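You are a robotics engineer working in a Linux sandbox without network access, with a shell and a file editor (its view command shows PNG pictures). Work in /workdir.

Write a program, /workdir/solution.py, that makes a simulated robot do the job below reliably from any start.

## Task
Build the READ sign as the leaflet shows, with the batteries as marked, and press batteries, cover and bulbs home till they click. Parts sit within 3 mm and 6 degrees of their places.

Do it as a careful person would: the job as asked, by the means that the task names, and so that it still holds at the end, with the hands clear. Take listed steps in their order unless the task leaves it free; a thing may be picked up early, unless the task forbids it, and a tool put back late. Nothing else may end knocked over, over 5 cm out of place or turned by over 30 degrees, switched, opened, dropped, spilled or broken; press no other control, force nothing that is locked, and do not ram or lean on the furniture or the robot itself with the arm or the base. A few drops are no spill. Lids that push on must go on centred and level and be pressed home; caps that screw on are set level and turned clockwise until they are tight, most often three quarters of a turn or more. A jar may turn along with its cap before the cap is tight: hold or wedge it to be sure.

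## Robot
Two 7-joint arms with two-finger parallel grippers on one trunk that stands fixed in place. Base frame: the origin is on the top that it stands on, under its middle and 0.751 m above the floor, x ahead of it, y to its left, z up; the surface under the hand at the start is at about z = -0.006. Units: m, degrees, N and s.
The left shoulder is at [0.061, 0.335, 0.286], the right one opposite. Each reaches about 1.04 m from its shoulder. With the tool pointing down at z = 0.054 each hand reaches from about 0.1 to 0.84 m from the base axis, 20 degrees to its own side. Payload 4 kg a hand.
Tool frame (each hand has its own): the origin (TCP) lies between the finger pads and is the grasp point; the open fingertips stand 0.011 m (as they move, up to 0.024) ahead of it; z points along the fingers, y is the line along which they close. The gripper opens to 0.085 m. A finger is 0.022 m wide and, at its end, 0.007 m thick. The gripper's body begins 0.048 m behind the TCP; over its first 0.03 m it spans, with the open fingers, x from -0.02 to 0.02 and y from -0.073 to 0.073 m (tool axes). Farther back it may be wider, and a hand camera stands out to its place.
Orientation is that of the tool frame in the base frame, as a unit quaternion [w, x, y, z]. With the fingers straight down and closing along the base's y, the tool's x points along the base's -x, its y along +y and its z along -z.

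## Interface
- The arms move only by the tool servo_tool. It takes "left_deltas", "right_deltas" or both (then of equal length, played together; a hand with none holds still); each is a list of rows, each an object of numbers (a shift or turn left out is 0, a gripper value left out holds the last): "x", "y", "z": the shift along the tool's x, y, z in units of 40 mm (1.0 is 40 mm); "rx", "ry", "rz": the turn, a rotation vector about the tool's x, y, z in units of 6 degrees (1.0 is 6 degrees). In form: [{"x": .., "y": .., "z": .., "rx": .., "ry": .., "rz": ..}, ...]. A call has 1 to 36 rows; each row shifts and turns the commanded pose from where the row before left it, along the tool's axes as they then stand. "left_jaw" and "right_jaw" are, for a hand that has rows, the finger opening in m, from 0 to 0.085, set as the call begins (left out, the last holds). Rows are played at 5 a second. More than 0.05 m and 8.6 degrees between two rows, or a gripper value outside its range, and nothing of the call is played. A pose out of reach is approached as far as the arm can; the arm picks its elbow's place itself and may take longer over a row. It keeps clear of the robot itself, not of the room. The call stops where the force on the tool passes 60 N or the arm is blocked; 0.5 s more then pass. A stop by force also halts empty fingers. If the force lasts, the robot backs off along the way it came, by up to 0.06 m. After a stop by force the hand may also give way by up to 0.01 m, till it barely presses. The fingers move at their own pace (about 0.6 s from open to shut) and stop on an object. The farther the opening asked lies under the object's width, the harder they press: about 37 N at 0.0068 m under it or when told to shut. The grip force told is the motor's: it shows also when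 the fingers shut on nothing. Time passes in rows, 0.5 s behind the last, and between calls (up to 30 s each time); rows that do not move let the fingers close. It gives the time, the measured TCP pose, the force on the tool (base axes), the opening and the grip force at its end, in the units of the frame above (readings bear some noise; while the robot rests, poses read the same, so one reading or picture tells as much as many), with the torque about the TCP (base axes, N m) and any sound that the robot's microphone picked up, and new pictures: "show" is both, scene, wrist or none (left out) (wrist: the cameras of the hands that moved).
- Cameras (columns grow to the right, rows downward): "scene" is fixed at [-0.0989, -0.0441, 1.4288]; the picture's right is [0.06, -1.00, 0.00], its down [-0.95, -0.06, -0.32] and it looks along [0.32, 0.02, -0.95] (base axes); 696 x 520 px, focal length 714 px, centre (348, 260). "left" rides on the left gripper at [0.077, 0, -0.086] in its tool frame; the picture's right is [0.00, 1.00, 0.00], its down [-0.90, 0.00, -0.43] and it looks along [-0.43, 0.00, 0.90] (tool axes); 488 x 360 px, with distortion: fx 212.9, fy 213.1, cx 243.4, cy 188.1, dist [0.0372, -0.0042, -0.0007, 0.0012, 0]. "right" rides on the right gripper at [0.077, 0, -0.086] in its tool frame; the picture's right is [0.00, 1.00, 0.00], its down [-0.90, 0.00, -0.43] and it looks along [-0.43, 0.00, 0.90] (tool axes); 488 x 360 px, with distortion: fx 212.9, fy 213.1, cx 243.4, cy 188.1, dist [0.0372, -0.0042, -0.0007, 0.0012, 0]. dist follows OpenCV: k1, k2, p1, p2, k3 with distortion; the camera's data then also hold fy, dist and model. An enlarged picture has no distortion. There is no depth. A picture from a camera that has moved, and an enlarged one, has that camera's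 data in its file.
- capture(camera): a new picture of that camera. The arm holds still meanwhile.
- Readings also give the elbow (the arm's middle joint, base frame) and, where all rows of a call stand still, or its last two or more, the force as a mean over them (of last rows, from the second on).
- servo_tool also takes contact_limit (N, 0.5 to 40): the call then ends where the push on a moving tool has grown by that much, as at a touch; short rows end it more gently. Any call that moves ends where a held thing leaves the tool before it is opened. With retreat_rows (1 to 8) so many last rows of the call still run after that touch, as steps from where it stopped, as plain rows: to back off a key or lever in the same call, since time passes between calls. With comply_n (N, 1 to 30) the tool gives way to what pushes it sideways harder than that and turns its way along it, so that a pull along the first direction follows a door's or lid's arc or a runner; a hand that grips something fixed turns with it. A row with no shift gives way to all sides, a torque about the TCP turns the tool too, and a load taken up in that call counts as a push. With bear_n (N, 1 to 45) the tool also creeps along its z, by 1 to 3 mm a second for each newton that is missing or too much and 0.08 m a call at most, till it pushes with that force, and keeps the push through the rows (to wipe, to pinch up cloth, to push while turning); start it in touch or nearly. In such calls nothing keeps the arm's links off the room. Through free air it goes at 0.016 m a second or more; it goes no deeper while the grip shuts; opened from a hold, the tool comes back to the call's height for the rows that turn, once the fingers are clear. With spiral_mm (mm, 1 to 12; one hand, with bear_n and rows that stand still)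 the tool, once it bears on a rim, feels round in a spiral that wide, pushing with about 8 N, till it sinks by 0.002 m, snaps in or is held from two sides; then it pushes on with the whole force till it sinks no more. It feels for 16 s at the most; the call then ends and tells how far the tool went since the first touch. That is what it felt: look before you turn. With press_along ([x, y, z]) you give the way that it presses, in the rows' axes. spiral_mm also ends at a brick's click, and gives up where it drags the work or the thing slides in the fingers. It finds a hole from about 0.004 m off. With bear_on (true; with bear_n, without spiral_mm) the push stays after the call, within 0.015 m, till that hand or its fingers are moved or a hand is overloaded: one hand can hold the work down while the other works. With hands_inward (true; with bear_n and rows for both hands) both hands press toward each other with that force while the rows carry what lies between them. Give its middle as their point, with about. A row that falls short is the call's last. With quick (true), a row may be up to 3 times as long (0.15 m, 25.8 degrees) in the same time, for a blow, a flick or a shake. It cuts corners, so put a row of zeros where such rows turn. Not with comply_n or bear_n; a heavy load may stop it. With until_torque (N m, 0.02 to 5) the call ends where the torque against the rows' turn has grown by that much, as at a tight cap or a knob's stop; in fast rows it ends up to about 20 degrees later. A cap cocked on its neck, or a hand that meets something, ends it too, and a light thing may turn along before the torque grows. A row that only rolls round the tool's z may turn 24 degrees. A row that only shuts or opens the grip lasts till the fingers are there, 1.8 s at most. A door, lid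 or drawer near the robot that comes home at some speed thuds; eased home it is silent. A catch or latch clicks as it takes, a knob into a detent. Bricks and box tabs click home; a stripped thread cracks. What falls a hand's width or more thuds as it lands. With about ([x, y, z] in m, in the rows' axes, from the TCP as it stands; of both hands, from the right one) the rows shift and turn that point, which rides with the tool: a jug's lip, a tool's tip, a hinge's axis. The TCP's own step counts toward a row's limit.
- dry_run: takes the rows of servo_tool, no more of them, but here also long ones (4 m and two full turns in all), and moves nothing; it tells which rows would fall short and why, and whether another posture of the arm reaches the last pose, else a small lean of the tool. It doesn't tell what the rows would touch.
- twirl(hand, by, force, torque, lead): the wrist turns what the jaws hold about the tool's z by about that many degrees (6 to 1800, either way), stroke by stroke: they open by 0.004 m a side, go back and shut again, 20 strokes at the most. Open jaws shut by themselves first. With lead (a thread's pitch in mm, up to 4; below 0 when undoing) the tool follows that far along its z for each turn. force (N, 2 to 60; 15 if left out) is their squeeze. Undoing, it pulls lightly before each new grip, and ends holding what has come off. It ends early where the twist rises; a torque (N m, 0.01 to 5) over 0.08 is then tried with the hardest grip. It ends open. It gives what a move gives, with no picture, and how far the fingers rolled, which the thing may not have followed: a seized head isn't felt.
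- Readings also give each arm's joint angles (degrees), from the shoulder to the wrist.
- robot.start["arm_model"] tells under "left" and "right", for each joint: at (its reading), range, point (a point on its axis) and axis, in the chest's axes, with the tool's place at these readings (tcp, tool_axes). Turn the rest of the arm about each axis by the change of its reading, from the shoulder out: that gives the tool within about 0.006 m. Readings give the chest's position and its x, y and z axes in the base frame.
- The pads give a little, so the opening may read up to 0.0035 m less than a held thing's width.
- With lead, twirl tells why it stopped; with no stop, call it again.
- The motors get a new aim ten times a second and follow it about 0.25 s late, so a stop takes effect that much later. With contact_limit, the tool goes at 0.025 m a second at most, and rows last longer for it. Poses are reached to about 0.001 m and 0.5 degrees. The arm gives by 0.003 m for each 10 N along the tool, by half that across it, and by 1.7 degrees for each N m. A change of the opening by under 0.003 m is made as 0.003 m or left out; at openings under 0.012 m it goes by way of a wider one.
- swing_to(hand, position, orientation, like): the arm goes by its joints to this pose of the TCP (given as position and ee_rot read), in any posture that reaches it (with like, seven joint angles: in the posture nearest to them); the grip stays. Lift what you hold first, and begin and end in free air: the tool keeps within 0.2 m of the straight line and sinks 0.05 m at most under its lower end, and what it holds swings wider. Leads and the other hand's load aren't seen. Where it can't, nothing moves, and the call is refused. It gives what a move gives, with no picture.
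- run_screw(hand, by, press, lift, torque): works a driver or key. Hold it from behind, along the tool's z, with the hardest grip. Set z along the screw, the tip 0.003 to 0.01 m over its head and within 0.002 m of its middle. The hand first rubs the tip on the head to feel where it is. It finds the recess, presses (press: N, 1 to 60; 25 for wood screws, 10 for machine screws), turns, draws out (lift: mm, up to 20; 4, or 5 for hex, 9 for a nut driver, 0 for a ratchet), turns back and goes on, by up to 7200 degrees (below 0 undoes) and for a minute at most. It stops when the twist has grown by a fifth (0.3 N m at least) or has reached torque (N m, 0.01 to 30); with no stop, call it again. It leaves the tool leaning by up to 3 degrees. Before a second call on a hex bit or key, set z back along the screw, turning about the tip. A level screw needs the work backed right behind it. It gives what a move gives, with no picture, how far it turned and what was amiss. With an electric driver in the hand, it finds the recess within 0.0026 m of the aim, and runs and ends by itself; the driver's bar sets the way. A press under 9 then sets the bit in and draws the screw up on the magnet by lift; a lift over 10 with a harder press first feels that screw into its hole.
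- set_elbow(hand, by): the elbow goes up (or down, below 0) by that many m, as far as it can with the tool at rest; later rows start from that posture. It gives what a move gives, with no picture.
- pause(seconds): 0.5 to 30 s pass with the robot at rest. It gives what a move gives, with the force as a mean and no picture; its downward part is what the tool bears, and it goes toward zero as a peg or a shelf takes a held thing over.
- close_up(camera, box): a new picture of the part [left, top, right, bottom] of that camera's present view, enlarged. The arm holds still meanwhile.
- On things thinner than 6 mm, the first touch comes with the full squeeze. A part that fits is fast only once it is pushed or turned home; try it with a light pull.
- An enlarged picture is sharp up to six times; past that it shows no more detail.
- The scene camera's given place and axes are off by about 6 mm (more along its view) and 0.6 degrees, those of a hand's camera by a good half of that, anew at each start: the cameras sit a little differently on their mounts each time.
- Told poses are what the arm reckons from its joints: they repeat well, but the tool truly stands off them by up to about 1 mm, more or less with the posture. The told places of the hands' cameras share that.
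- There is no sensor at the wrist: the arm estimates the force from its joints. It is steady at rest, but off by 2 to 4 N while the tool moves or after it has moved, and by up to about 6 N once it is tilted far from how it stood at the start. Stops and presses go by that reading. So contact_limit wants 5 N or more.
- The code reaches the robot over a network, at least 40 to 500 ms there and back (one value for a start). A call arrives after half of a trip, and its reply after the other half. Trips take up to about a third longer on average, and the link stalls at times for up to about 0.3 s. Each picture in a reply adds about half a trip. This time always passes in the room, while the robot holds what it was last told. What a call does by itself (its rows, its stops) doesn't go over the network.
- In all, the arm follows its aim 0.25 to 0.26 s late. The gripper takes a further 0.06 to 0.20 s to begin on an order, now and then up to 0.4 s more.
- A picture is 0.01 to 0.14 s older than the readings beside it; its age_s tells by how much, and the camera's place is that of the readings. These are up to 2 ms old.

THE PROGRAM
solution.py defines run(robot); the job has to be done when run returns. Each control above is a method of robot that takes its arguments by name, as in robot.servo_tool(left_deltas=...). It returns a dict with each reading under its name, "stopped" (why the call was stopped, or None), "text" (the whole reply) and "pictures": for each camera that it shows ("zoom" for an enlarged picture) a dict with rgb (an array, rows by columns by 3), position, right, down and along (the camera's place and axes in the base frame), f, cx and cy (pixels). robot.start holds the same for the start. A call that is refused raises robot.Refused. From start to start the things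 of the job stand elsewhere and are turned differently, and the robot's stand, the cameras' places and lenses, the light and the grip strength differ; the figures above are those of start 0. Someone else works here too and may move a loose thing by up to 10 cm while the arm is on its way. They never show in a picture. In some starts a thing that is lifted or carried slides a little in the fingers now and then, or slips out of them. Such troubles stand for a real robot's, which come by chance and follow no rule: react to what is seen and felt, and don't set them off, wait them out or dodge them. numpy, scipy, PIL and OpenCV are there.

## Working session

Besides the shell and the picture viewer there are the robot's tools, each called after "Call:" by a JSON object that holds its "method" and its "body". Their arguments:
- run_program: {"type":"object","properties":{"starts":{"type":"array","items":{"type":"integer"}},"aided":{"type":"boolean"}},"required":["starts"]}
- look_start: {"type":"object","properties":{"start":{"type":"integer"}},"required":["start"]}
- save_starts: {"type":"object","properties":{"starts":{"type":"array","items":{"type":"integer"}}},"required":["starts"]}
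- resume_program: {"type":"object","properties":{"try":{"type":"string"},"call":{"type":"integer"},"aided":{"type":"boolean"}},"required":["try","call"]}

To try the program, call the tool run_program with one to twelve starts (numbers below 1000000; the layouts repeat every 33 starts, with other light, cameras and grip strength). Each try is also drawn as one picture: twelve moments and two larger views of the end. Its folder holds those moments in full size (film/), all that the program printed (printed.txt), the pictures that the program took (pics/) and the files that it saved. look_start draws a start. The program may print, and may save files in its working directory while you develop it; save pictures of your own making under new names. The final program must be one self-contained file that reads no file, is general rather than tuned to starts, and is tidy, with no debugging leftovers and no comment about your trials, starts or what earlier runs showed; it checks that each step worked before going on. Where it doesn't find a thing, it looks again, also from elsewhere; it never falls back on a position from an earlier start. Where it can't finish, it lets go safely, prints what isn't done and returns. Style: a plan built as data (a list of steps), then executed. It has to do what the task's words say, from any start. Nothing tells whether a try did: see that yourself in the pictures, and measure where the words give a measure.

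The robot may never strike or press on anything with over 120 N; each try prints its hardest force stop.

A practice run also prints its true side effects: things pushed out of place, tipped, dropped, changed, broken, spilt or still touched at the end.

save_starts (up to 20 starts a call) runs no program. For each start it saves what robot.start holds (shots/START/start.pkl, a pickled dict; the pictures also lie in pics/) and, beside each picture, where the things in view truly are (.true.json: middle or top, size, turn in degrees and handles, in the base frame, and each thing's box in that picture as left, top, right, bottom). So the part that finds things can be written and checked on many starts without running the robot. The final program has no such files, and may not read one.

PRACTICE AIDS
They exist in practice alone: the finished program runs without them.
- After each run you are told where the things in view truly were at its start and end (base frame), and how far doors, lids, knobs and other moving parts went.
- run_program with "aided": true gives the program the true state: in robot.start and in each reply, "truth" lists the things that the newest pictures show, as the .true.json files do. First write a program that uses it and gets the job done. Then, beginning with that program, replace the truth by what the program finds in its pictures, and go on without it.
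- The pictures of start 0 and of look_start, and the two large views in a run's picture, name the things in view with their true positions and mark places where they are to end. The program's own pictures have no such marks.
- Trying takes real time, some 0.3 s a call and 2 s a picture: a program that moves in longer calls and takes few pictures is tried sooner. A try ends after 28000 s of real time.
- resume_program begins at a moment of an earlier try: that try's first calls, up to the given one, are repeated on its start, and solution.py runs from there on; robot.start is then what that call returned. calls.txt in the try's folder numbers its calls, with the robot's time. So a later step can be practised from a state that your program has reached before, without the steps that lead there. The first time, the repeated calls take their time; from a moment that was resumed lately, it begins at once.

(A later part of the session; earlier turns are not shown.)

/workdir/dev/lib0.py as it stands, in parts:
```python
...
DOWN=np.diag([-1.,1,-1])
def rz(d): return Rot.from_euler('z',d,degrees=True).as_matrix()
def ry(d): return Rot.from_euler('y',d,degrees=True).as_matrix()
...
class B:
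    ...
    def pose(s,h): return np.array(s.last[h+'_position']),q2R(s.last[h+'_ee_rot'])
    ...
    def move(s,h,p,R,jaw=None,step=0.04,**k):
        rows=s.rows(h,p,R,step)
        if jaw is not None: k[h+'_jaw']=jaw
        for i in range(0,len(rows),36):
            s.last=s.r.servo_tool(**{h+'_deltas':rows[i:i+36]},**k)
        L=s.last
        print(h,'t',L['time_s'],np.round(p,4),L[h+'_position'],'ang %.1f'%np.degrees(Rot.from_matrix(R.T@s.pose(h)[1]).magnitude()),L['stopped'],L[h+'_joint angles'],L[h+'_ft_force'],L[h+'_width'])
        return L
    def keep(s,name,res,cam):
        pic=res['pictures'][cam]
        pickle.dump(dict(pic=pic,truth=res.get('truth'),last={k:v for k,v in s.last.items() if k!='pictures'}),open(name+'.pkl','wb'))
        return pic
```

Call:
{"method": "run_program", "body": {"starts": [0], "aided": true}}

```text
start 0: the program ran to its end; ended at 14 s after 18 calls; force stops 0; side effects: none; picture: runs/004_start0/film.png
truly, at the start (base frame, m): teal letter middle [0.369, -0.275, 0.048], turned -90.0 degrees; yellow letter middle [0.368, -0.375, 0.048], turned -90.0 degrees; purple letter middle [0.264, -0.275, 0.048], turned -90.0 degrees; pink letter middle [0.263, -0.375, 0.048], turned -90.0 degrees; rechargeable battery middle [0.462, -0.22, 0.008], turned -10.0 degrees; rechargeable battery middle [0.327, -0.238, 0.008], turned 66.0 degrees; battery cover middle [0.446, -0.141, 0.011], turned 37.0 degrees; pink bulb middle [0.467, 0.237, 0.011], turned -66.0 degrees; pink bulb middle [0.213, 0.192, 0.012], turned -3.0 degrees; yellow bulb middle [0.201, 0.246, 0.011], turned -139.0 degrees; yellow bulb middle [0.328, 0.201, 0.023], turned -90.0 degrees; teal bulb middle [0.451, 0.32, 0.011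], turned -8.0 degrees; teal bulb middle [0.387, 0.342, 0.011], turned 174.0 degrees; purple bulb middle [0.381, 0.267, 0.011], turned -17.0 degrees; purple bulb middle [0.2, 0.381, 0.01], turned -112.0 degrees; wing nut middle [0.554, 0.008, 0.135], turned -90.0 degrees
truly, at the end (base frame, m): teal letter middle [0.369, -0.275, 0.048], turned -90.0 degrees; yellow letter middle [0.368, -0.375, 0.048], turned -90.0 degrees; purple letter middle [0.264, -0.275, 0.048], turned -90.0 degrees; pink letter middle [0.263, -0.375, 0.048], turned -90.0 degrees; rechargeable battery middle [0.462, -0.22, 0.008], turned -10.0 degrees; rechargeable battery middle [0.327, -0.238, 0.008], turned 66.0 degrees; battery cover middle [0.446, -0.141, 0.011], turned 37.0 degrees; pink bulb middle [0.467, 0.237, 0.011], turned -66.0 degrees; pink bulb middle [0.213, 0.192, 0.012], turned -3.0 degrees; yellow bulb middle [0.201, 0.246, 0.011], turned -139.0 degrees; yellow bulb middle [0.328, 0.201, 0.023], turned -90.0 degrees; teal bulb middle [0.451, 0.32, 0.011], turned -8.0 degrees; teal bulb middle [0.387, 0.342, 0.011], turned 174.0 degrees; purple bulb middle [0.381, 0.267, 0.011], turned -17.0 degrees; sign base middle [0.286, -0.03, 0.021], turned -90.0 degrees; letter sign board middle [0.341, -0.03, 0.004], turned -90.0 degrees
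left t 3.6 [0.35 0.35 0.33] [0.3488, 0.351, 0.3302] ang 0.4 None [-74.2, 34.4, -110.2, 103.3, 32.0, 89.7, 140.3] [0.2, 0.1, -0.4] 0.0852
right t 4.8 [ 0.35 -0.35  0.33] [0.3508, -0.3495, 0.3299] ang 0.4 None [-74.9, 32.7, -108.9, 103.2, 30.8, 88.4, 142.1] [0.5, 0.0, 1.9] 0.0852
taken
2.68 times; it has an f, cx and cy of its own
left t 8.8 [0.42 0.   0.42] [0.4222, 0.0011, 0.421] ang 0.3 None [-68.1, -13.4, -119.0, 93.1, 28.9, 55.6, 114.1] [-1.5, -0.4, 1.3] 0.0852
time_s: 8.8
left_position: [0.4222, 0.0011, 0.421]
left_ee_rot: [0.381, -0.001, 0.925, 0.001]
left_ft_force: [-1.5, -0.4, 1.3]
left_moment: [0.16, 0.09, 0.06]
left_width: 0.0852
left_finger_force: 0.0
left_joint angles: [-68.1, -13.4, -119.0, 93.1, 28.9, 55.6, 114.1]
left_elbow: [0.0079, 0.2399, 0.694]
right_position: [0.3506, -0.3499, 0.3297]
right_ee_rot: [0.0, 0.0, 1.0, 0.001]
right_ft_force: [0.1, -0.4, 2.3]
right_moment: [0.29, 0.12, -0.13]
right_width: 0.0852
right_finger_force: 0.0
right_joint angles: [-74.6, 32.7, -108.5, 103.0, 30.8, 88.7, 142.1]
right_elbow: [0.106, -0.5478, 0.6429]
left joints allow a turn about the tool's z of: [70.0, -210.0]
chest position: [-0.0, -0.0001, 0.286]
chest axes: [[1.0, 0.0, 0.0], [0.0, 1.0, 0.0], [0.0, 0.0, 1.0]]
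3.28 times; it has an f, cx and cy of its own
{'position': array([0.3064, 0.0012, 0.4286]), 'right': array([-0.0032,  1.    ,  0.0013]), 'down': array([ 3.370e-01, -2.000e-04,  9.415e-01]), 'along': array([ 0.9415,  0.0035, -0.337 ]), 'f': 698.8, 'cx': 13.4, 'cy': 189.6, 'age_s': 0.037, 'rgb': (360, 488, 3)}
left t 13.1 [0.33 0.   0.17] [0.3307, -0.0012, 0.1695] ang 0.4 None [-117.6, -35.2, -145.2, 91.7, -28.0, 73.9, 161.1] [0.2, 1.5, 0.4] 0.0852
```

```bash
cd /workdir; ls -R runs/004_start0; cat runs/004_start0/calls.txt | cut -c1-200; cat > dev/mont.py <<'E'
import sys,cv2,numpy as np
out=sys.argv[1]; cols=int(sys.argv[2]); sc=float(sys.argv[3]); ims=[cv2.imread(f) for f in sys.argv[4:]]
ims=[cv2.resize(i,None,fx=sc,fy=sc,interpolation=cv2.INTER_CUBIC if sc>1 else cv2.INTER_AREA) for i in ims]
H=max(i.shape[0] for i in ims);W=max(i.shape[1] for i in ims)
rows=-(-len(ims)//cols); M=np.zeros((rows*H,cols*W,3),np.uint8)
for k,(i,f) in enumerate(zip(ims,sys.argv[4:])):
    y,x=k//cols*H,k%cols*W; M[y:y+i.shape[0],x:x+i.shape[1]]=i
    cv2.putText(M,f.split('/')[-1][:-4],(x+2,y+12),0,0.45,(0,0,255),1)
cv2.imwrite(out,M)
E
python3 dev/mont.py /tmp/a.png 3 1 $(ls runs/004_start0/pics/*.png | sed -n 4,12p);python3 dev/mont.py /tmp/b.png 3 1.3 $(ls runs/004_start0/pics/*.png | tail -5)
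```

```text
runs/004_start0:
a.pkl
calls.txt
film
film.png
pics
printed.txt
solution.py
z0.pkl
z1.pkl
z2.pkl
z3.pkl

runs/004_start0/film:
00_0s.png
01_0s.png
02_5s.png
03_5s.png
04_5s.png
05_5s.png
06_13s.png
07_13s.png
08_13s.png
09_13s.png
10_14s.png
11_14s.png

runs/004_start0/pics:
000_left.json
000_left.png
000_right.json
000_right.png
000_scene.json
000_scene.png
003_scene.json
003_scene.png
004_zoom.json
004_zoom.png
005_zoom.json
005_zoom.png
007_left.json
007_left.png
008_zoom.json
008_zoom.png
009_zoom.json
009_zoom.png
010_zoom.json
010_zoom.png
011_zoom.json
011_zoom.png
012_zoom.json
012_zoom.png
015_left.json
015_left.png
016_zoom.json
016_zoom.png
017_zoom.json
017_zoom.png
018_zoom.json
018_zoom.png
019_zoom.json
019_zoom.png
1 3.6 s servo_tool
2 4.8 s servo_tool
3 5.0 s capture
4 5.1 s close_up
5 5.3 s close_up
6 8.8 s servo_tool
7 8.9 s capture
8 9.1 s close_up
9 9.3 s close_up
10 9.4 s close_up
11 9.7 s close_up
12 9.9 s close_up
13 13.1 s servo_tool
14 13.2 s capture
15 13.4 s close_up
16 13.6 s close_up
17 13.8 s close_up
18 14.0 s close_up
```

View /tmp/a.png

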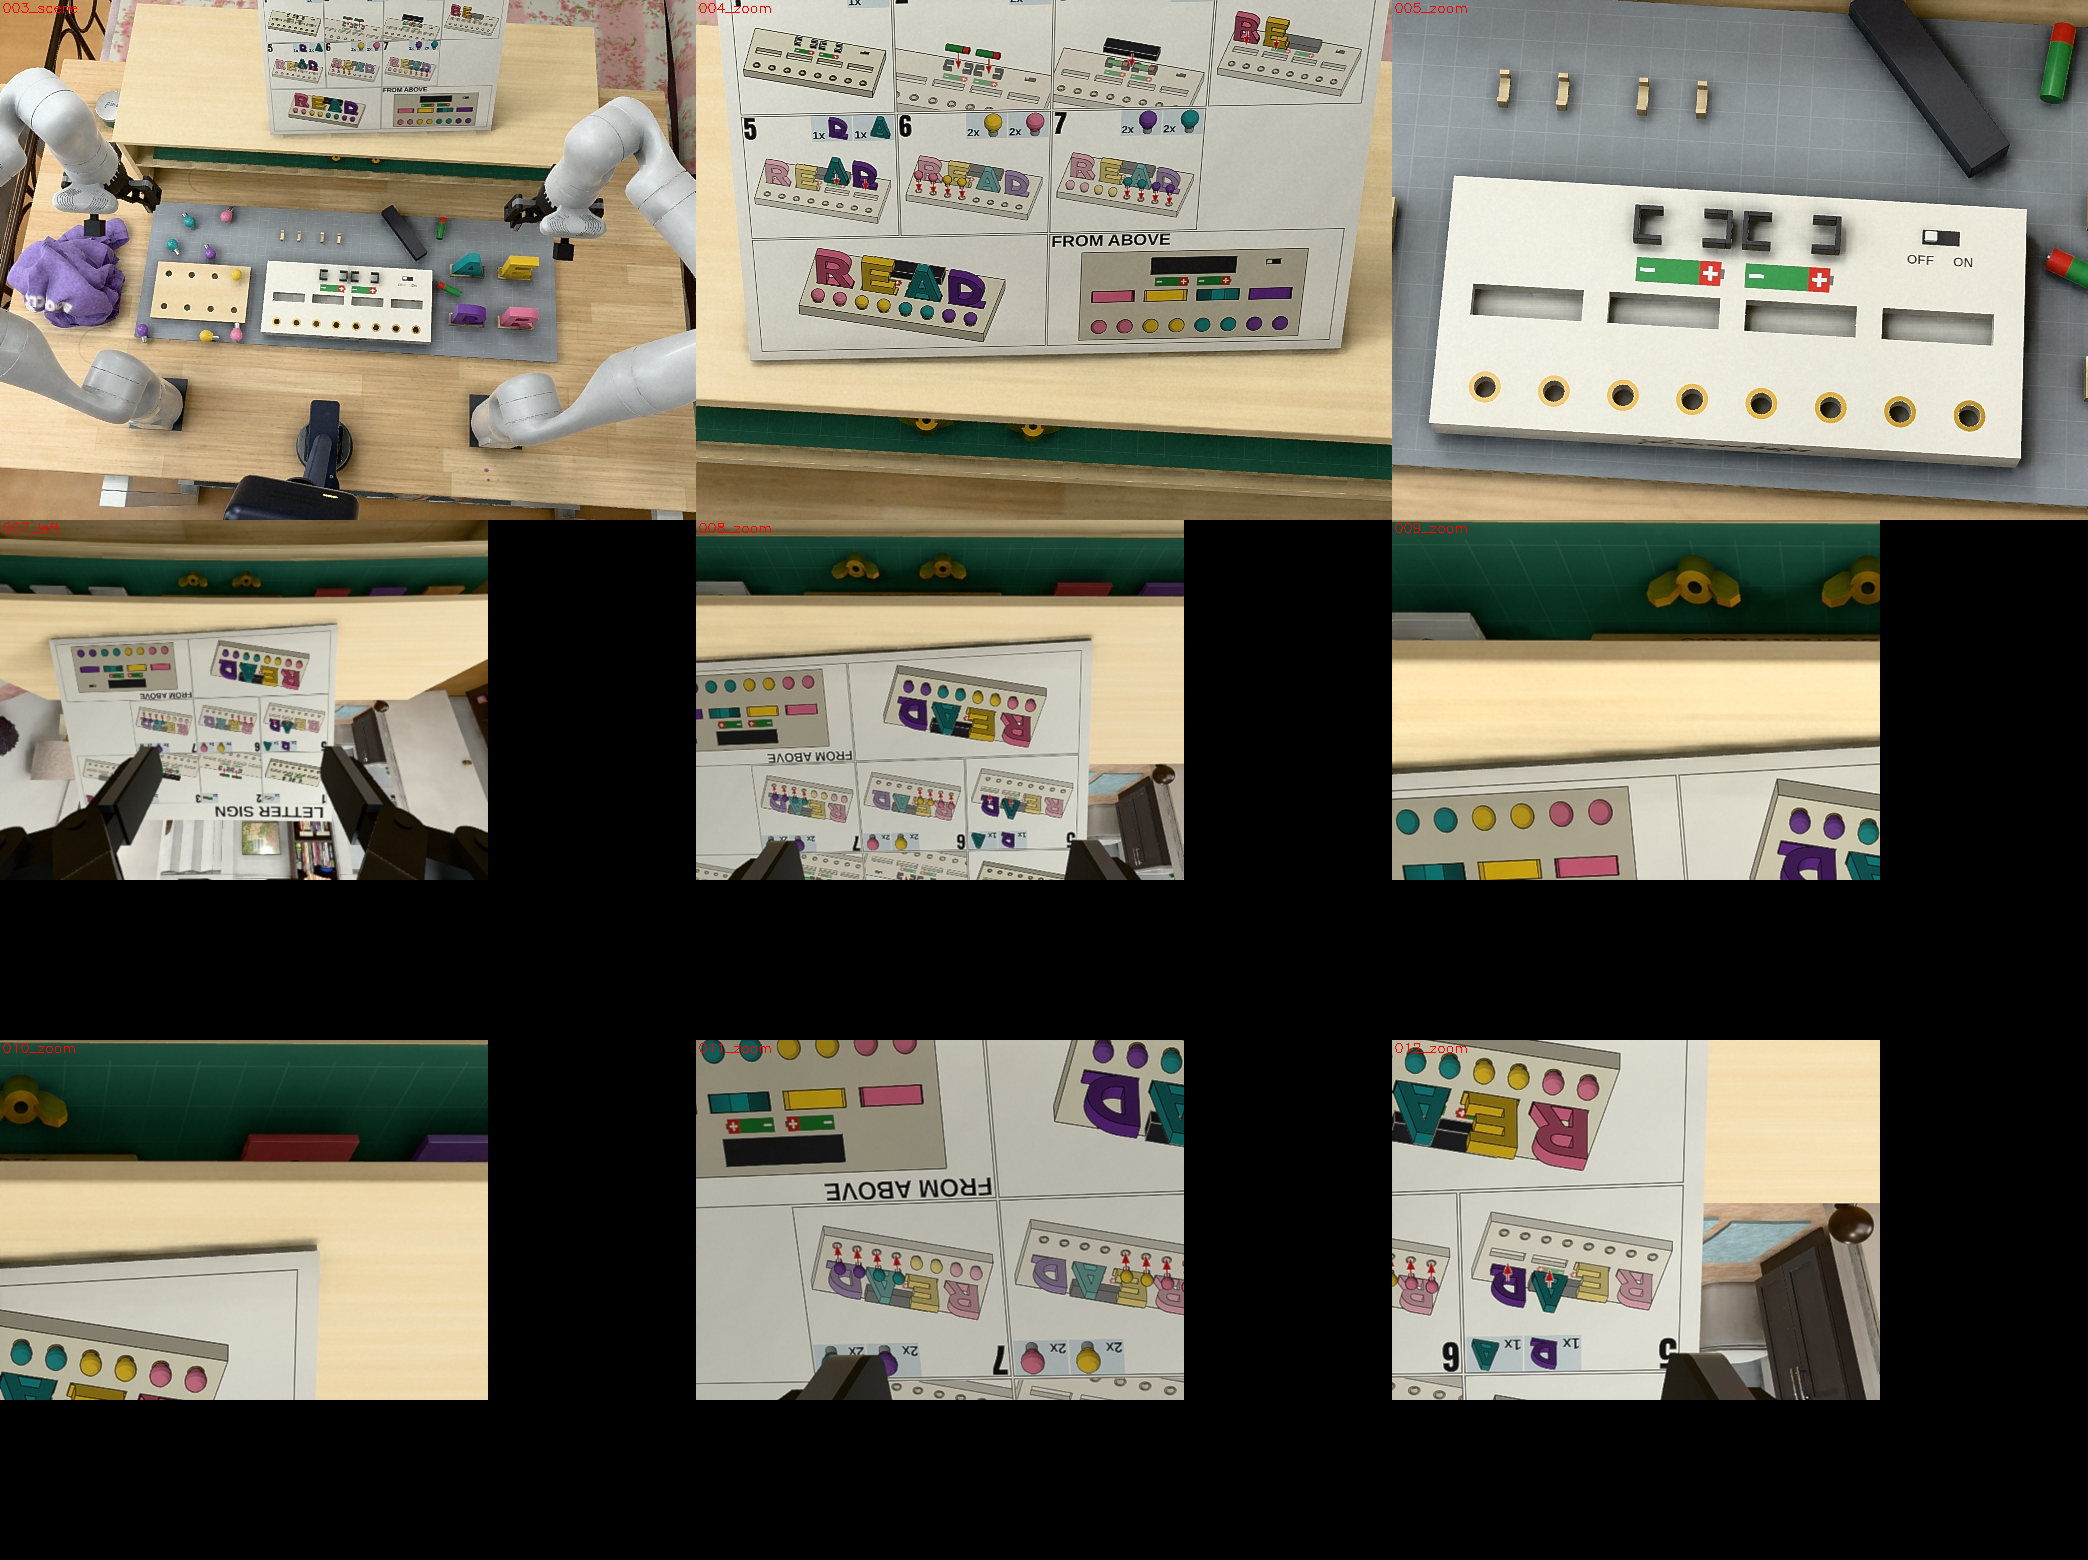

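View /tmp/b.png

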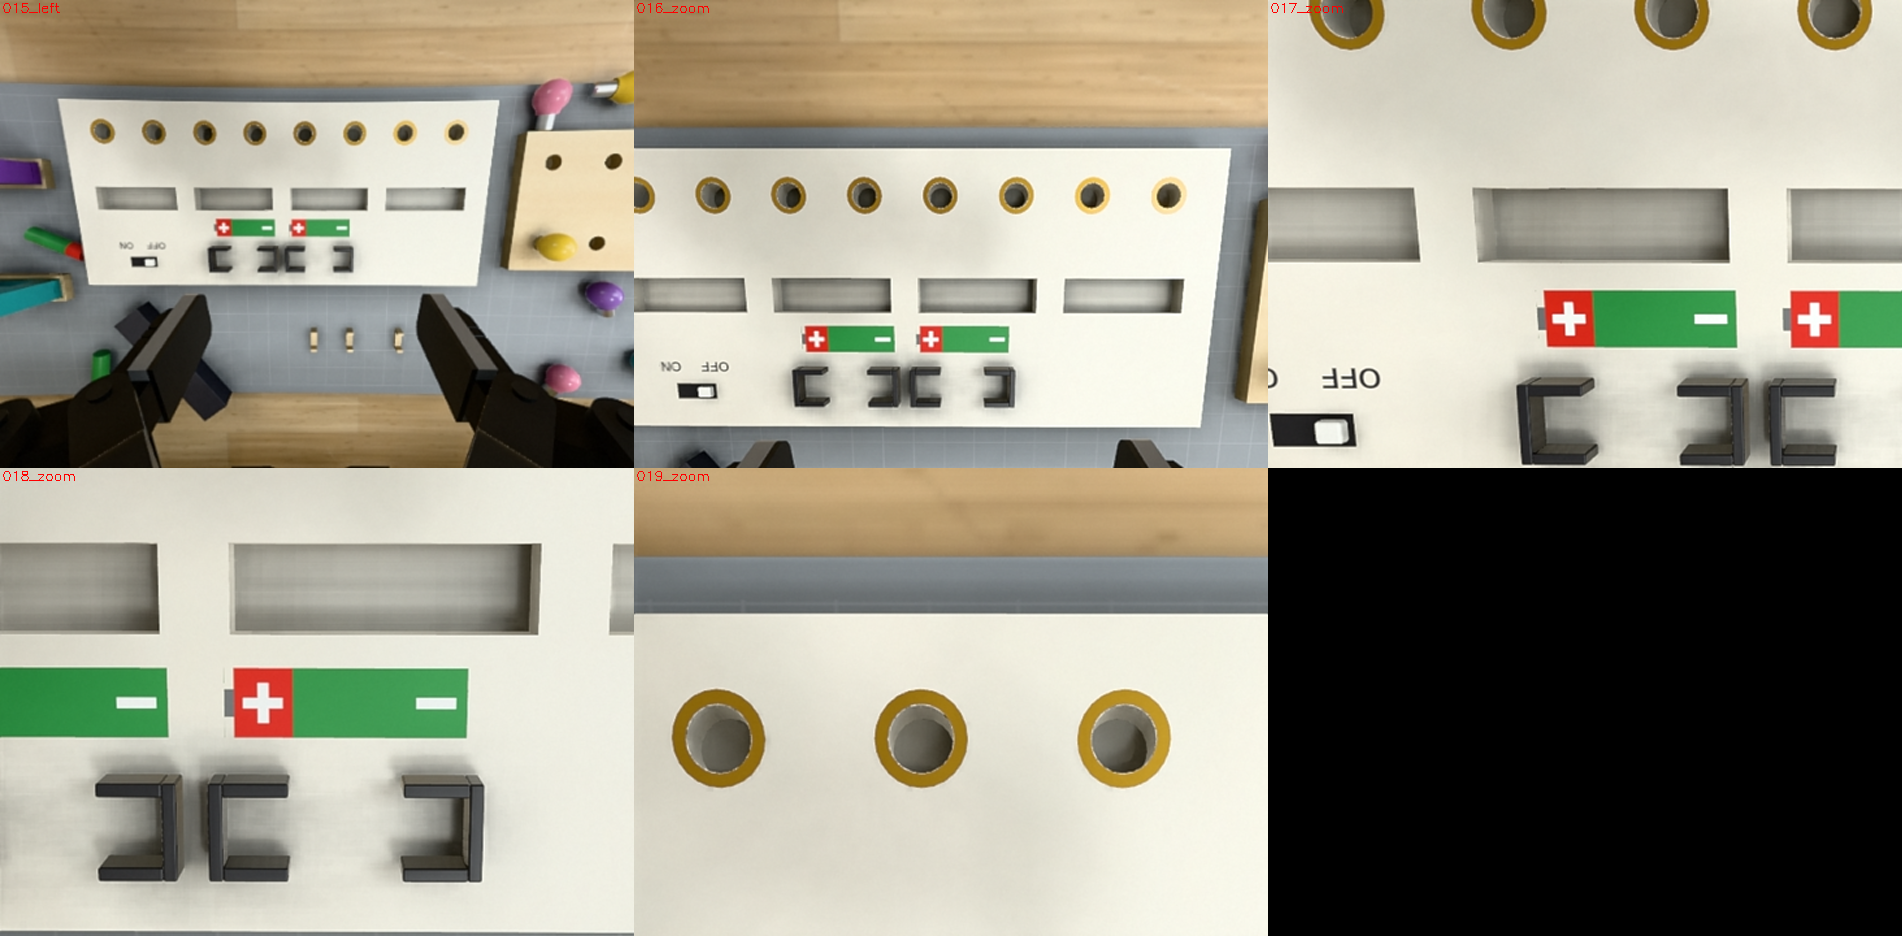

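View /workdir/runs/004_start0/film.png

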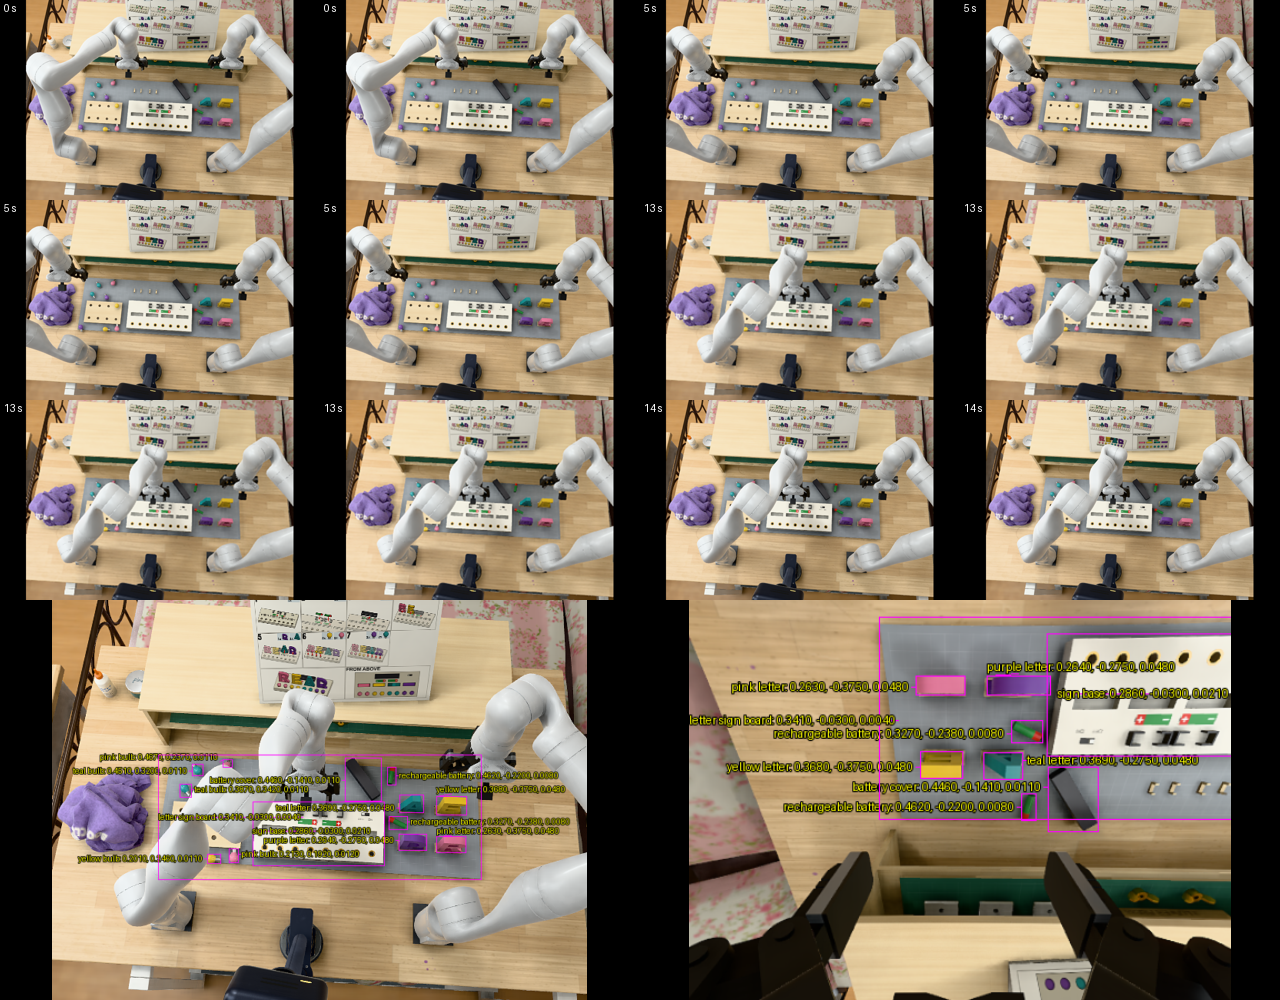

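```bash
cd /workdir; python3 - <<'E'
import pickle,cv2,numpy as np
d=pickle.load(open('runs/004_start0/a.pkl','rb'))
T=d['truth']; print(type(T))
for t in (T if isinstance(T,list) else T['things']):
    if 'bulb' not in t['name'] and 'letter'!=t['name'][-6:]: print(t)
# rectified top views of all starts
def proj(p,P):
    d=P-p['position']; z=d@p['along']; x=d@p['right']/z; y=d@p['down']/z
    return p['f']*x+p['cx'],p['f']*y+p['cy']
out=[]
for i in range(33):
    p=pickle.load(open(f'shots/{i}/start.pkl','rb'))['pictures']['scene']
    X,Y=np.meshgrid(np.arange(0.6,0.02,-0.0022),np.arange(0.55,-0.58,-0.0022),indexing='ij')
    u,v=proj(p,np.stack([X,Y,X*0+0.01],-1))
    im=cv2.remap(p['rgb'][...,::-1].copy(),u.astype('f'),v.astype('f'),cv2.INTER_LINEAR); cv2.putText(im,str(i),(5,20),0,0.7,(0,0,255),2); out.append(im)
out+= [out[0]*0]*3
cv2.imwrite('/tmp/a.png',np.vstack([np.hstack(out[i:i+4]) for i in range(0,20,4)]))
cv2.imwrite('/tmp/b.png',np.vstack([np.hstack(out[i:i+4]) for i in range(20,36,4)]))
E
```

```text
<class 'list'>
{'name': 'rechargeable battery', 'centre': [0.462, -0.22, 0.008], 'size': [0.05, 0.014, 0.014], 'yaw': -10.0, 'tilt': 11, 'foot_top_z': [0.0, 0.016]}
{'name': 'rechargeable battery', 'centre': [0.327, -0.238, 0.008], 'size': [0.05, 0.014, 0.014], 'yaw': 66.0, 'tilt': 11, 'foot_top_z': [0.0, 0.016]}
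{'name': 'battery cover', 'centre': [0.446, -0.141, 0.011], 'size': [0.129, 0.029, 0.02], 'yaw': 37.0, 'tilt': 0, 'foot_top_z': [0.001, 0.021]}
{'name': 'sign base', 'centre': [0.286, -0.03, 0.021], 'size': [0.34, 0.15, 0.039], 'yaw': -90.0, 'tilt': 0, 'foot_top_z': [0.001, 0.04]}
```

View /tmp/a.png

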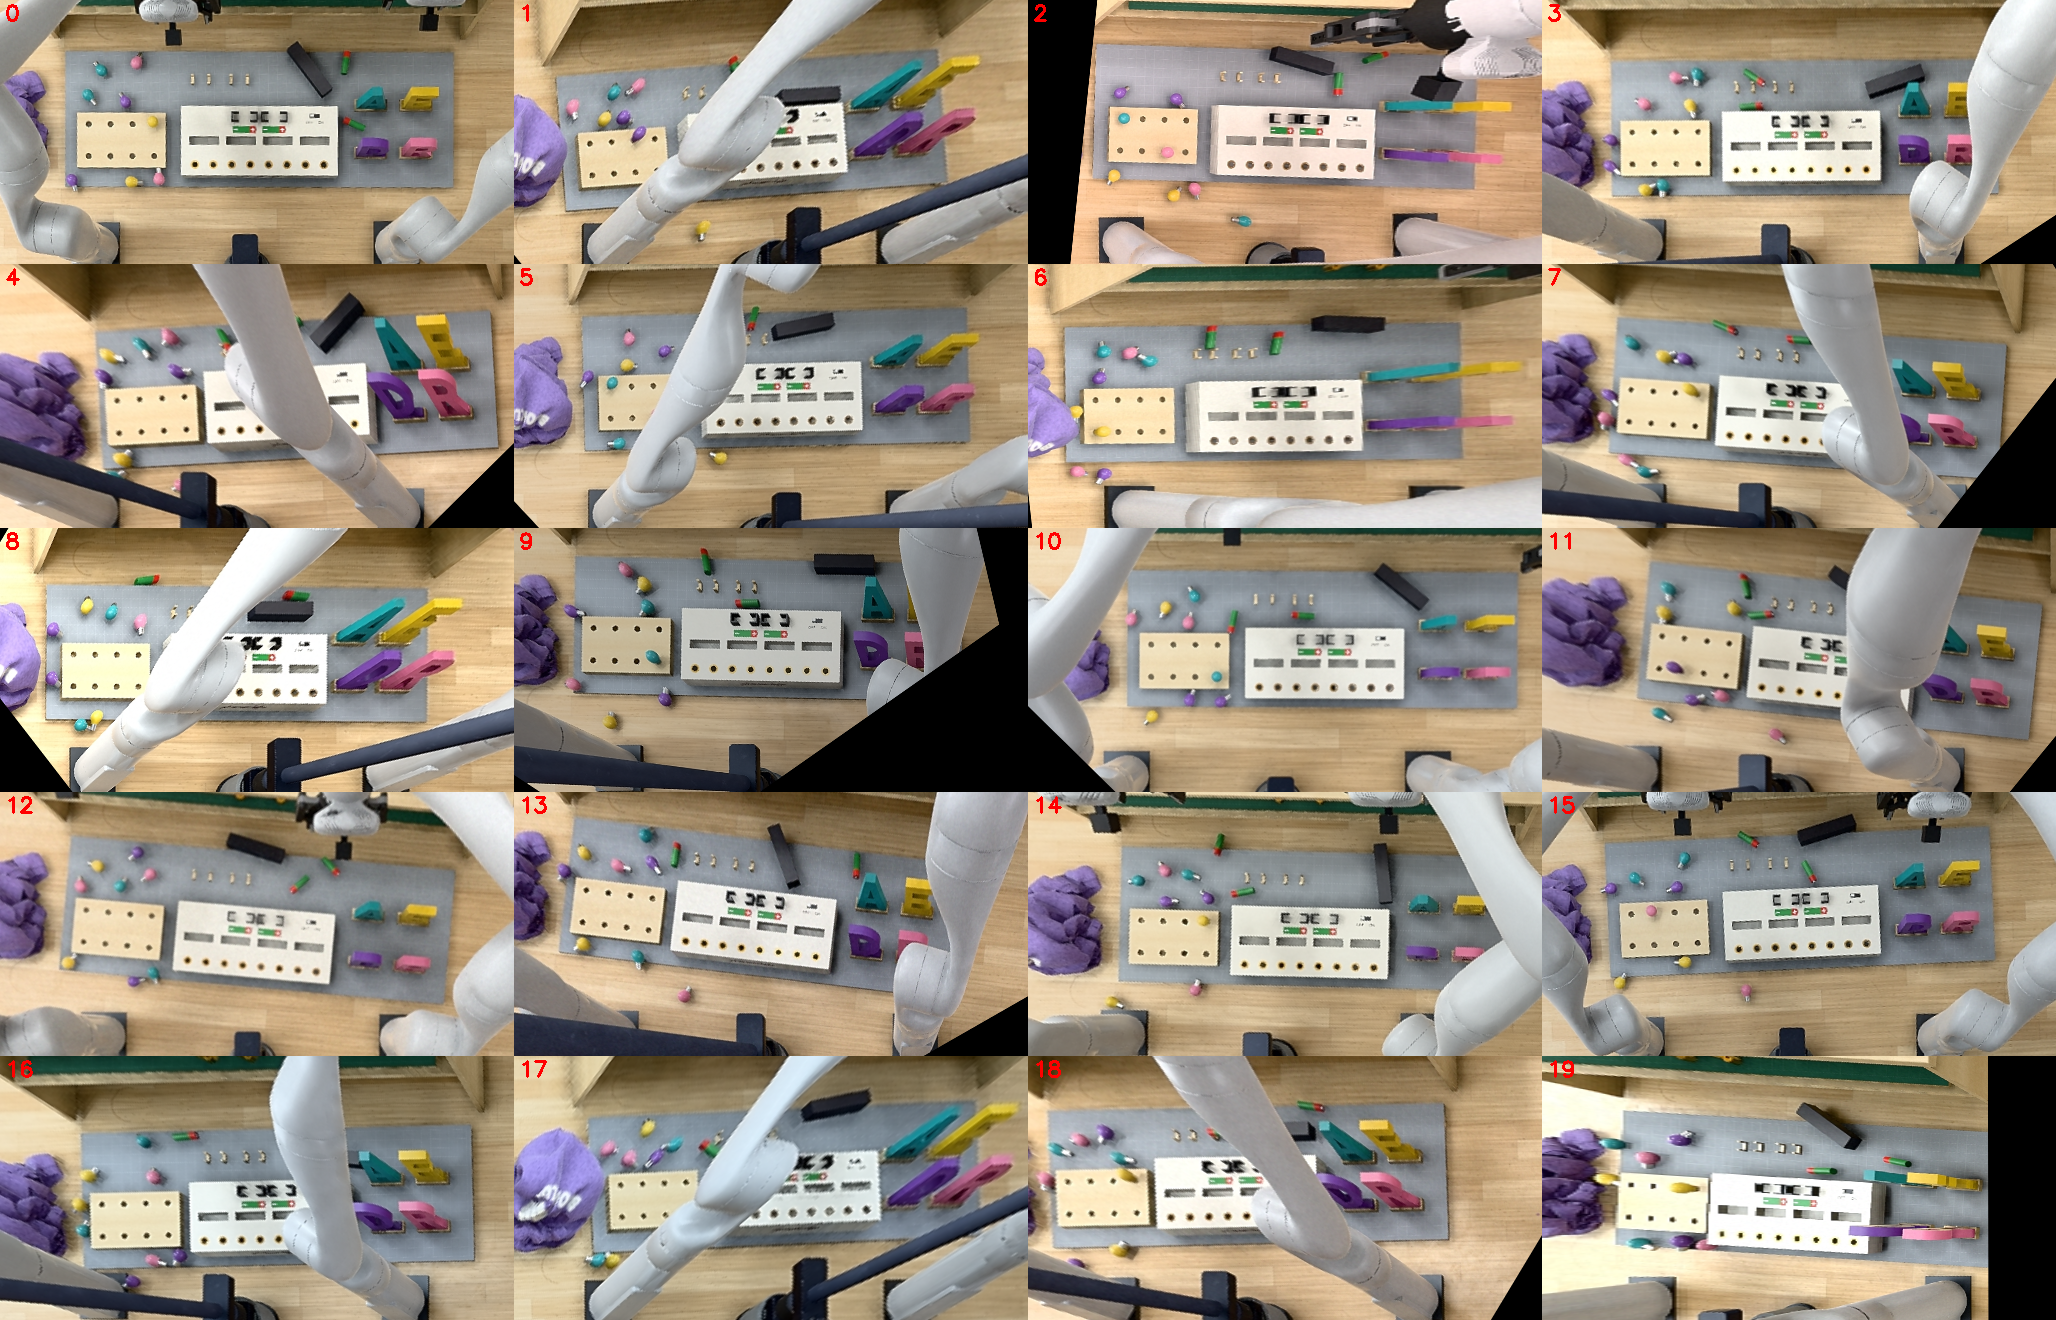

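View /tmp/b.png

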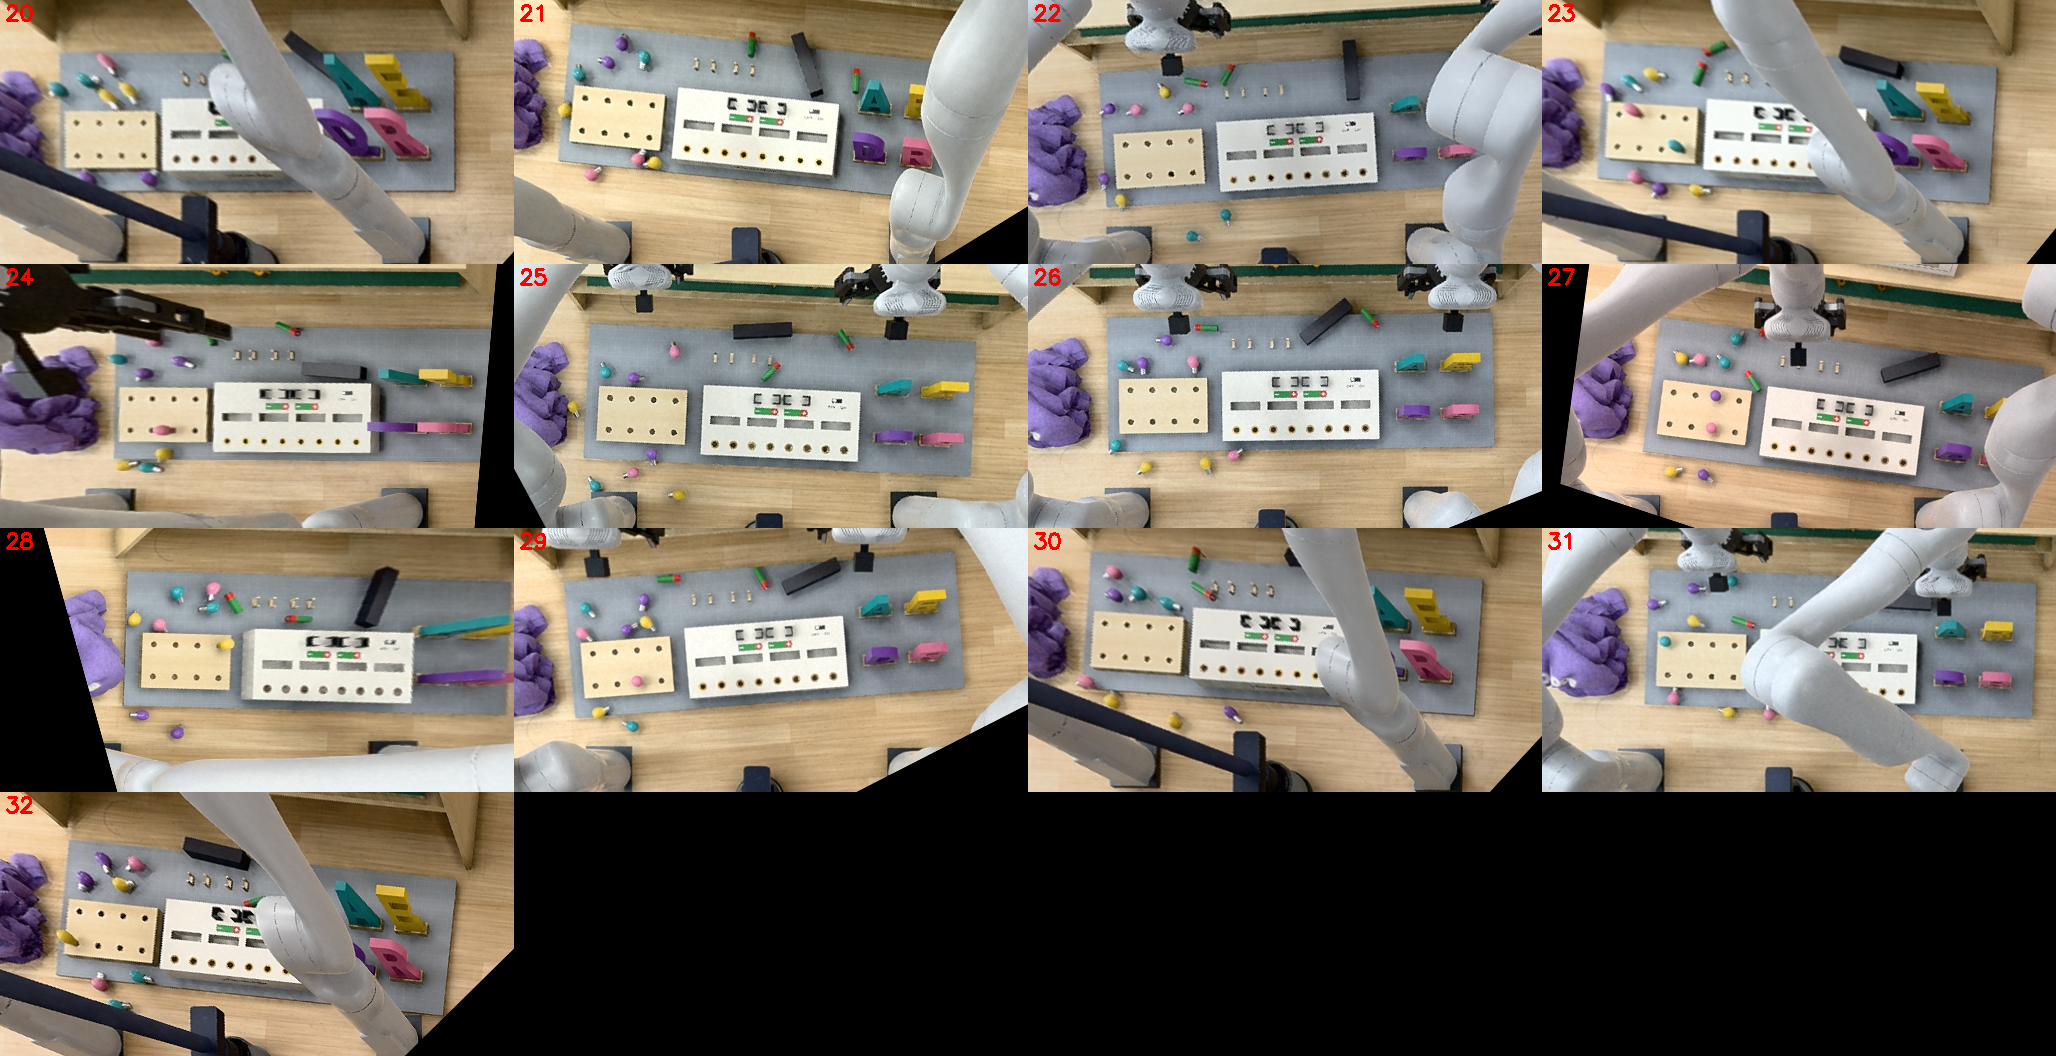

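```bash
cd /workdir; cat >> dev/lib0.py <<'E'
CAMP=np.array([0.077,0,-0.086]); CAMR=np.array([[0,1,0],[-0.9026,0,-0.4305],[-0.4305,0,0.9026]])
def campose(target,dist,R):
    """TCP position so that the camera looks at target from dist"""
    return np.array(target)-R@CAMR[2]*dist-R@CAMP
def zoom(b,h,P,half,name):
    p,R=b.pose(h); d=CAMR@(R.T@(np.array(P)-p)-CAMP)
    u,v=212.9*d[0]/d[2]+243.4,213.1*d[1]/d[2]+188.1
    hh=min(180,max(30,212.9*half/d[2])); hw=hh*488/360
    u=np.clip(u,hw,488-hw); v=np.clip(v,hh,360-hh)
    r=b.r.close_up(camera=h,box=[float(u-hw),float(v-hh),float(u+hw),float(v+hh)])
    return b.keep(name,r,'zoom')
E
cat dev/lib0.py > solution.py; cat >> solution.py <<'E'
def run(robot):
    b=B(robot)
    b.move('right',[0.35,-0.45,0.33],DOWN)
    C=np.array([0.286,-0.03,0.025])
    k=0
    for h in ('left','right'):
        for yaw,lean,d in ((0,10,0.25),(45,0,0.25),(90,0,0.27),(135,10,0.25),(180,10,0.25),(0,-15,0.25),(0,0,0.35)):
            R=rz(yaw)@ry(lean)@DOWN
            b.move(h,campose(C,d,R),R)
            b.last=robot.pause(seconds=1)
            zoom(b,h,C,0.14,'cal_%s_%d'%(h,k)); k+=1
        if h=='left':
            for i,(P,yaw,lean) in enumerate((([0.381,0.267,0.011],0,10),([0.381,0.267,0.011],70,-30),([0.328,0.201,0.03],0,-30),([0.41,0.04,0.005],70,-20))):
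                R=rz(yaw)@ry(lean)@DOWN
                b.move(h,campose(P,0.25,R),R)
                zoom(b,h,P,0.035 if i<3 else 0.06,'bulb%d'%i)
            R=ry(10)@DOWN
            b.move(h,campose([0.3,0.27,0.02],0.3,R),R); zoom(b,h,[0.3,0.27,0.02],0.1,'holder')
            b.move(h,[0.35,0.4,0.33],DOWN)
    h='right'
    for i,(P,yaw,lean,half) in enumerate((([0.462,-0.22,0.008],0,0,0.035),([0.462,-0.22,0.008],70,-15,0.035),([0.446,-0.141,0.01],70,-15,0.08),([0.34,-0.03,0.03],0,-30,0.05),([0.34,-0.03,0.03],90,-30,0.04),([0.264,-0.325,0.05],160,-20,0.08),([0.368,-0.325,0.05],20,-20,0.08))):
        R=rz(yaw)@ry(lean)@DOWN
        b.move(h,campose(P,0.3,R),R)
        zoom(b,h,P,half,'part%d'%i)
    # the other gripper
    b.move('right',[0.36,-0.15,0.25],DOWN)
    R=rz(-90)@ry(-60)@DOWN
    P=np.array([0.36,-0.15,0.33])
    r=robot.swing_to(hand='left',position=list(campose(P,0.35,R)),orientation=list(np.roll(Rot.from_matrix(R).as_quat(),1))); b.last=r; print(r['text'])
    zoom(b,'left',P+[0,0,0.05],0.18,'g0')
    for j,jaw in enumerate((0.085,0.04,0.024,0.0)):
        b.move('right',[0.36,-0.15,0.25],rz(90)@DOWN,jaw=jaw)
        b.last=robot.pause(seconds=1)
        zoom(b,'left',P-[0,0,0.02],0.1,'g%d'%(j+1))
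    print(robot.dry_run(right_deltas=[{'x':-30}])['text'])
    print(robot.dry_run(right_deltas=[{'x':1}]))
E
```

```text
(no output)
```

Call:
{"method": "run_program", "body": {"starts": [0], "aided": true}}

```text
start 0: the program ran to its end; ended at 110 s after 85 calls; force stops 0; side effects: none; picture: runs/005_start0/film.png
truly, at the start (base frame, m): teal letter middle [0.369, -0.275, 0.048], turned -90.0 degrees; yellow letter middle [0.368, -0.375, 0.048], turned -90.0 degrees; purple letter middle [0.264, -0.275, 0.048], turned -90.0 degrees; pink letter middle [0.263, -0.375, 0.048], turned -90.0 degrees; rechargeable battery middle [0.462, -0.22, 0.008], turned -10.0 degrees; rechargeable battery middle [0.327, -0.238, 0.008], turned 66.0 degrees; battery cover middle [0.446, -0.141, 0.011], turned 37.0 degrees; pink bulb middle [0.467, 0.237, 0.011], turned -66.0 degrees; pink bulb middle [0.213, 0.192, 0.012], turned -3.0 degrees; yellow bulb middle [0.201, 0.246, 0.011], turned -139.0 degrees; yellow bulb middle [0.328, 0.201, 0.023], turned -90.0 degrees; teal bulb middle [0.451, 0.32, 0.011], turned -8.0 degrees; teal bulb middle [0.387, 0.342, 0.011], turned 174.0 degrees; purple bulb middle [0.381, 0.267, 0.011], turned -17.0 degrees; purple bulb middle [0.2, 0.381, 0.01], turned -112.0 degrees; wing nut middle [0.554, 0.008, 0.135], turned -90.0 degrees
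truly, at the end (base frame, m): teal letter middle [0.369, -0.275, 0.048], turned -90.0 degrees; yellow letter middle [0.368, -0.375, 0.048], turned -90.0 degrees; purple letter middle [0.264, -0.275, 0.048], turned -90.0 degrees; pink letter middle [0.263, -0.375, 0.048], turned -90.0 degrees; rechargeable battery middle [0.462, -0.22, 0.008], turned -10.0 degrees; rechargeable battery middle [0.327, -0.238, 0.008], turned 66.0 degrees; battery cover middle [0.446, -0.141, 0.011], turned 37.0 degrees; pink bulb middle [0.467, 0.237, 0.011], turned -66.0 degrees; pink bulb middle [0.213, 0.192, 0.012], turned -3.0 degrees; yellow bulb middle [0.201, 0.246, 0.011], turned -139.0 degrees; yellow bulb middle [0.328, 0.201, 0.023], turned -90.0 degrees; teal bulb middle [0.451, 0.32, 0.011], turned -8.0 degrees; teal bulb middle [0.387, 0.342, 0.011], turned 174.0 degrees; purple bulb middle [0.381, 0.267, 0.011], turned -17.0 degrees; purple bulb middle [0.2, 0.381, 0.01], turned -112.0 degrees; wing nut middle [0.554, -0.072, 0.135], turned -90.0 degrees
58 m and 0.0 degrees; no clear posture reaches the last pose from here)
{'stopped': None, 'text': 'every row is in reach', 'every row is in reach': '', 'truth': [{'name': 'teal letter', 'centre': [0.369, -0.275, 0.048], 'size': [0.064, 0.018, 0.094], 'yaw': -90.0, 'tilt': 0, 'foot_top_z': [0.001, 0.095]}, {'name': 'yellow letter', 'centre': [0.368, -0.375, 0.048], 'size': [0.064, 0.018, 0.094], 'yaw': -90.0, 'tilt': 0, 'foot_top_z': [0.001, 0.095]}, {'name': 'purple letter', 'centre': [0.264, -0.275, 0.048], 'size': [0.064, 0.018, 0.094], 'yaw': -90.0, 'tilt': 0, 'foot_top_z': [0.001, 0.095]}, {'name': 'pink letter', 'centre': [0.263, -0.375, 0.048], 'size': [0.064, 0.018, 0.094], 'yaw': -90.0, 'tilt': 0, 'foot_top_z':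 [0.001, 0.095]}, {'name': 'rechargeable battery', 'centre': [0.462, -0.22, 0.008], 'size': [0.05, 0.014, 0.014], 'yaw': -10.0, 'tilt': 11, 'foot_top_z': [0.0, 0.016]}, {'name': 'rechargeable battery', 'centre': [0.327, -0.238, 0.008], 'size': [0.05, 0.014, 0.014], 'yaw': 66.0, 'tilt': 11, 'foot_top_z': [0.0, 0.016]}, {'name': 'battery cover', 'centre': [0.446, -0.141, 0.011], 'size': [0.129, 0.029, 0.02], 'yaw': 37.0, 'tilt': 0, 'foot_top_z': [0.001, 0.021]}, {'name': 'pink bulb', 'centre': [0.467, 0.237, 0.011], 'size': [0.024, 0.024, 0.038], 'yaw': -66.0, 'tilt': 75, 'foot_top_z': [-0.008, 0.03]}, {'name': 'pink bulb', 'centre': [0.213, 0.192, 0.012], 'size': [0.024, 0.024, 0.038], 'yaw': -3.0, 'tilt': 78, 'foot_top_z': [-0.004, 0.028]}, {'name': 'yellow bulb', 'centre': [0.201, 0.246, 0.011], 'size': [0.024, 0.024, 0.038], 'yaw': -139.0, 'tilt': 75, 'foot_top_z': [-0.008, 0.03]}, {'name': 'yellow bulb', 'centre': [0.328, 0.201, 0.023], 'size': [0.024, 0.024, 0.038], 'yaw': -90.0, 'tilt': 0, 'foot_top_z': [0.004, 0.042]}, {'name': 'teal bulb', 'centre': [0.451, 0.32, 0.011], 'size': [0.024, 0.024, 0.038], 'yaw': -8.0, 'tilt': 75, 'foot_top_z': [-0.008, 0.03]}, {'name': 'teal bulb', 'centre': [0.387, 0.342, 0.011], 'size': [0.024, 0.024, 0.038], 'yaw': 174.0, 'tilt': 75, 'foot_top_z': [-0.008, 0.03]}, {'name': 'purple bulb', 'centre': [0.381, 0.267, 0.011], 'size': [0.024, 0.024, 0.038], 'yaw': -17.0, 'tilt': 75, 'foot_top_z': [-0.008, 0.03]}, {'name': 'purple bulb', 'centre': [0.2, 0.381, 0.01], 'size': [0.024, 0.024, 0.038], 'yaw': -112.0, 'tilt': 71, 'foot_top_z': [-0.011, 0.032]}, {'name': 'wing nut', 'centre': [0.554, -0.072, 0.135], 'size': [0.042, 0.017, 0.02], 'yaw': -90.0, 'tilt': 0, 'foot_top_z': [0.125, 0.145]}], 'pictures': {}}
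```

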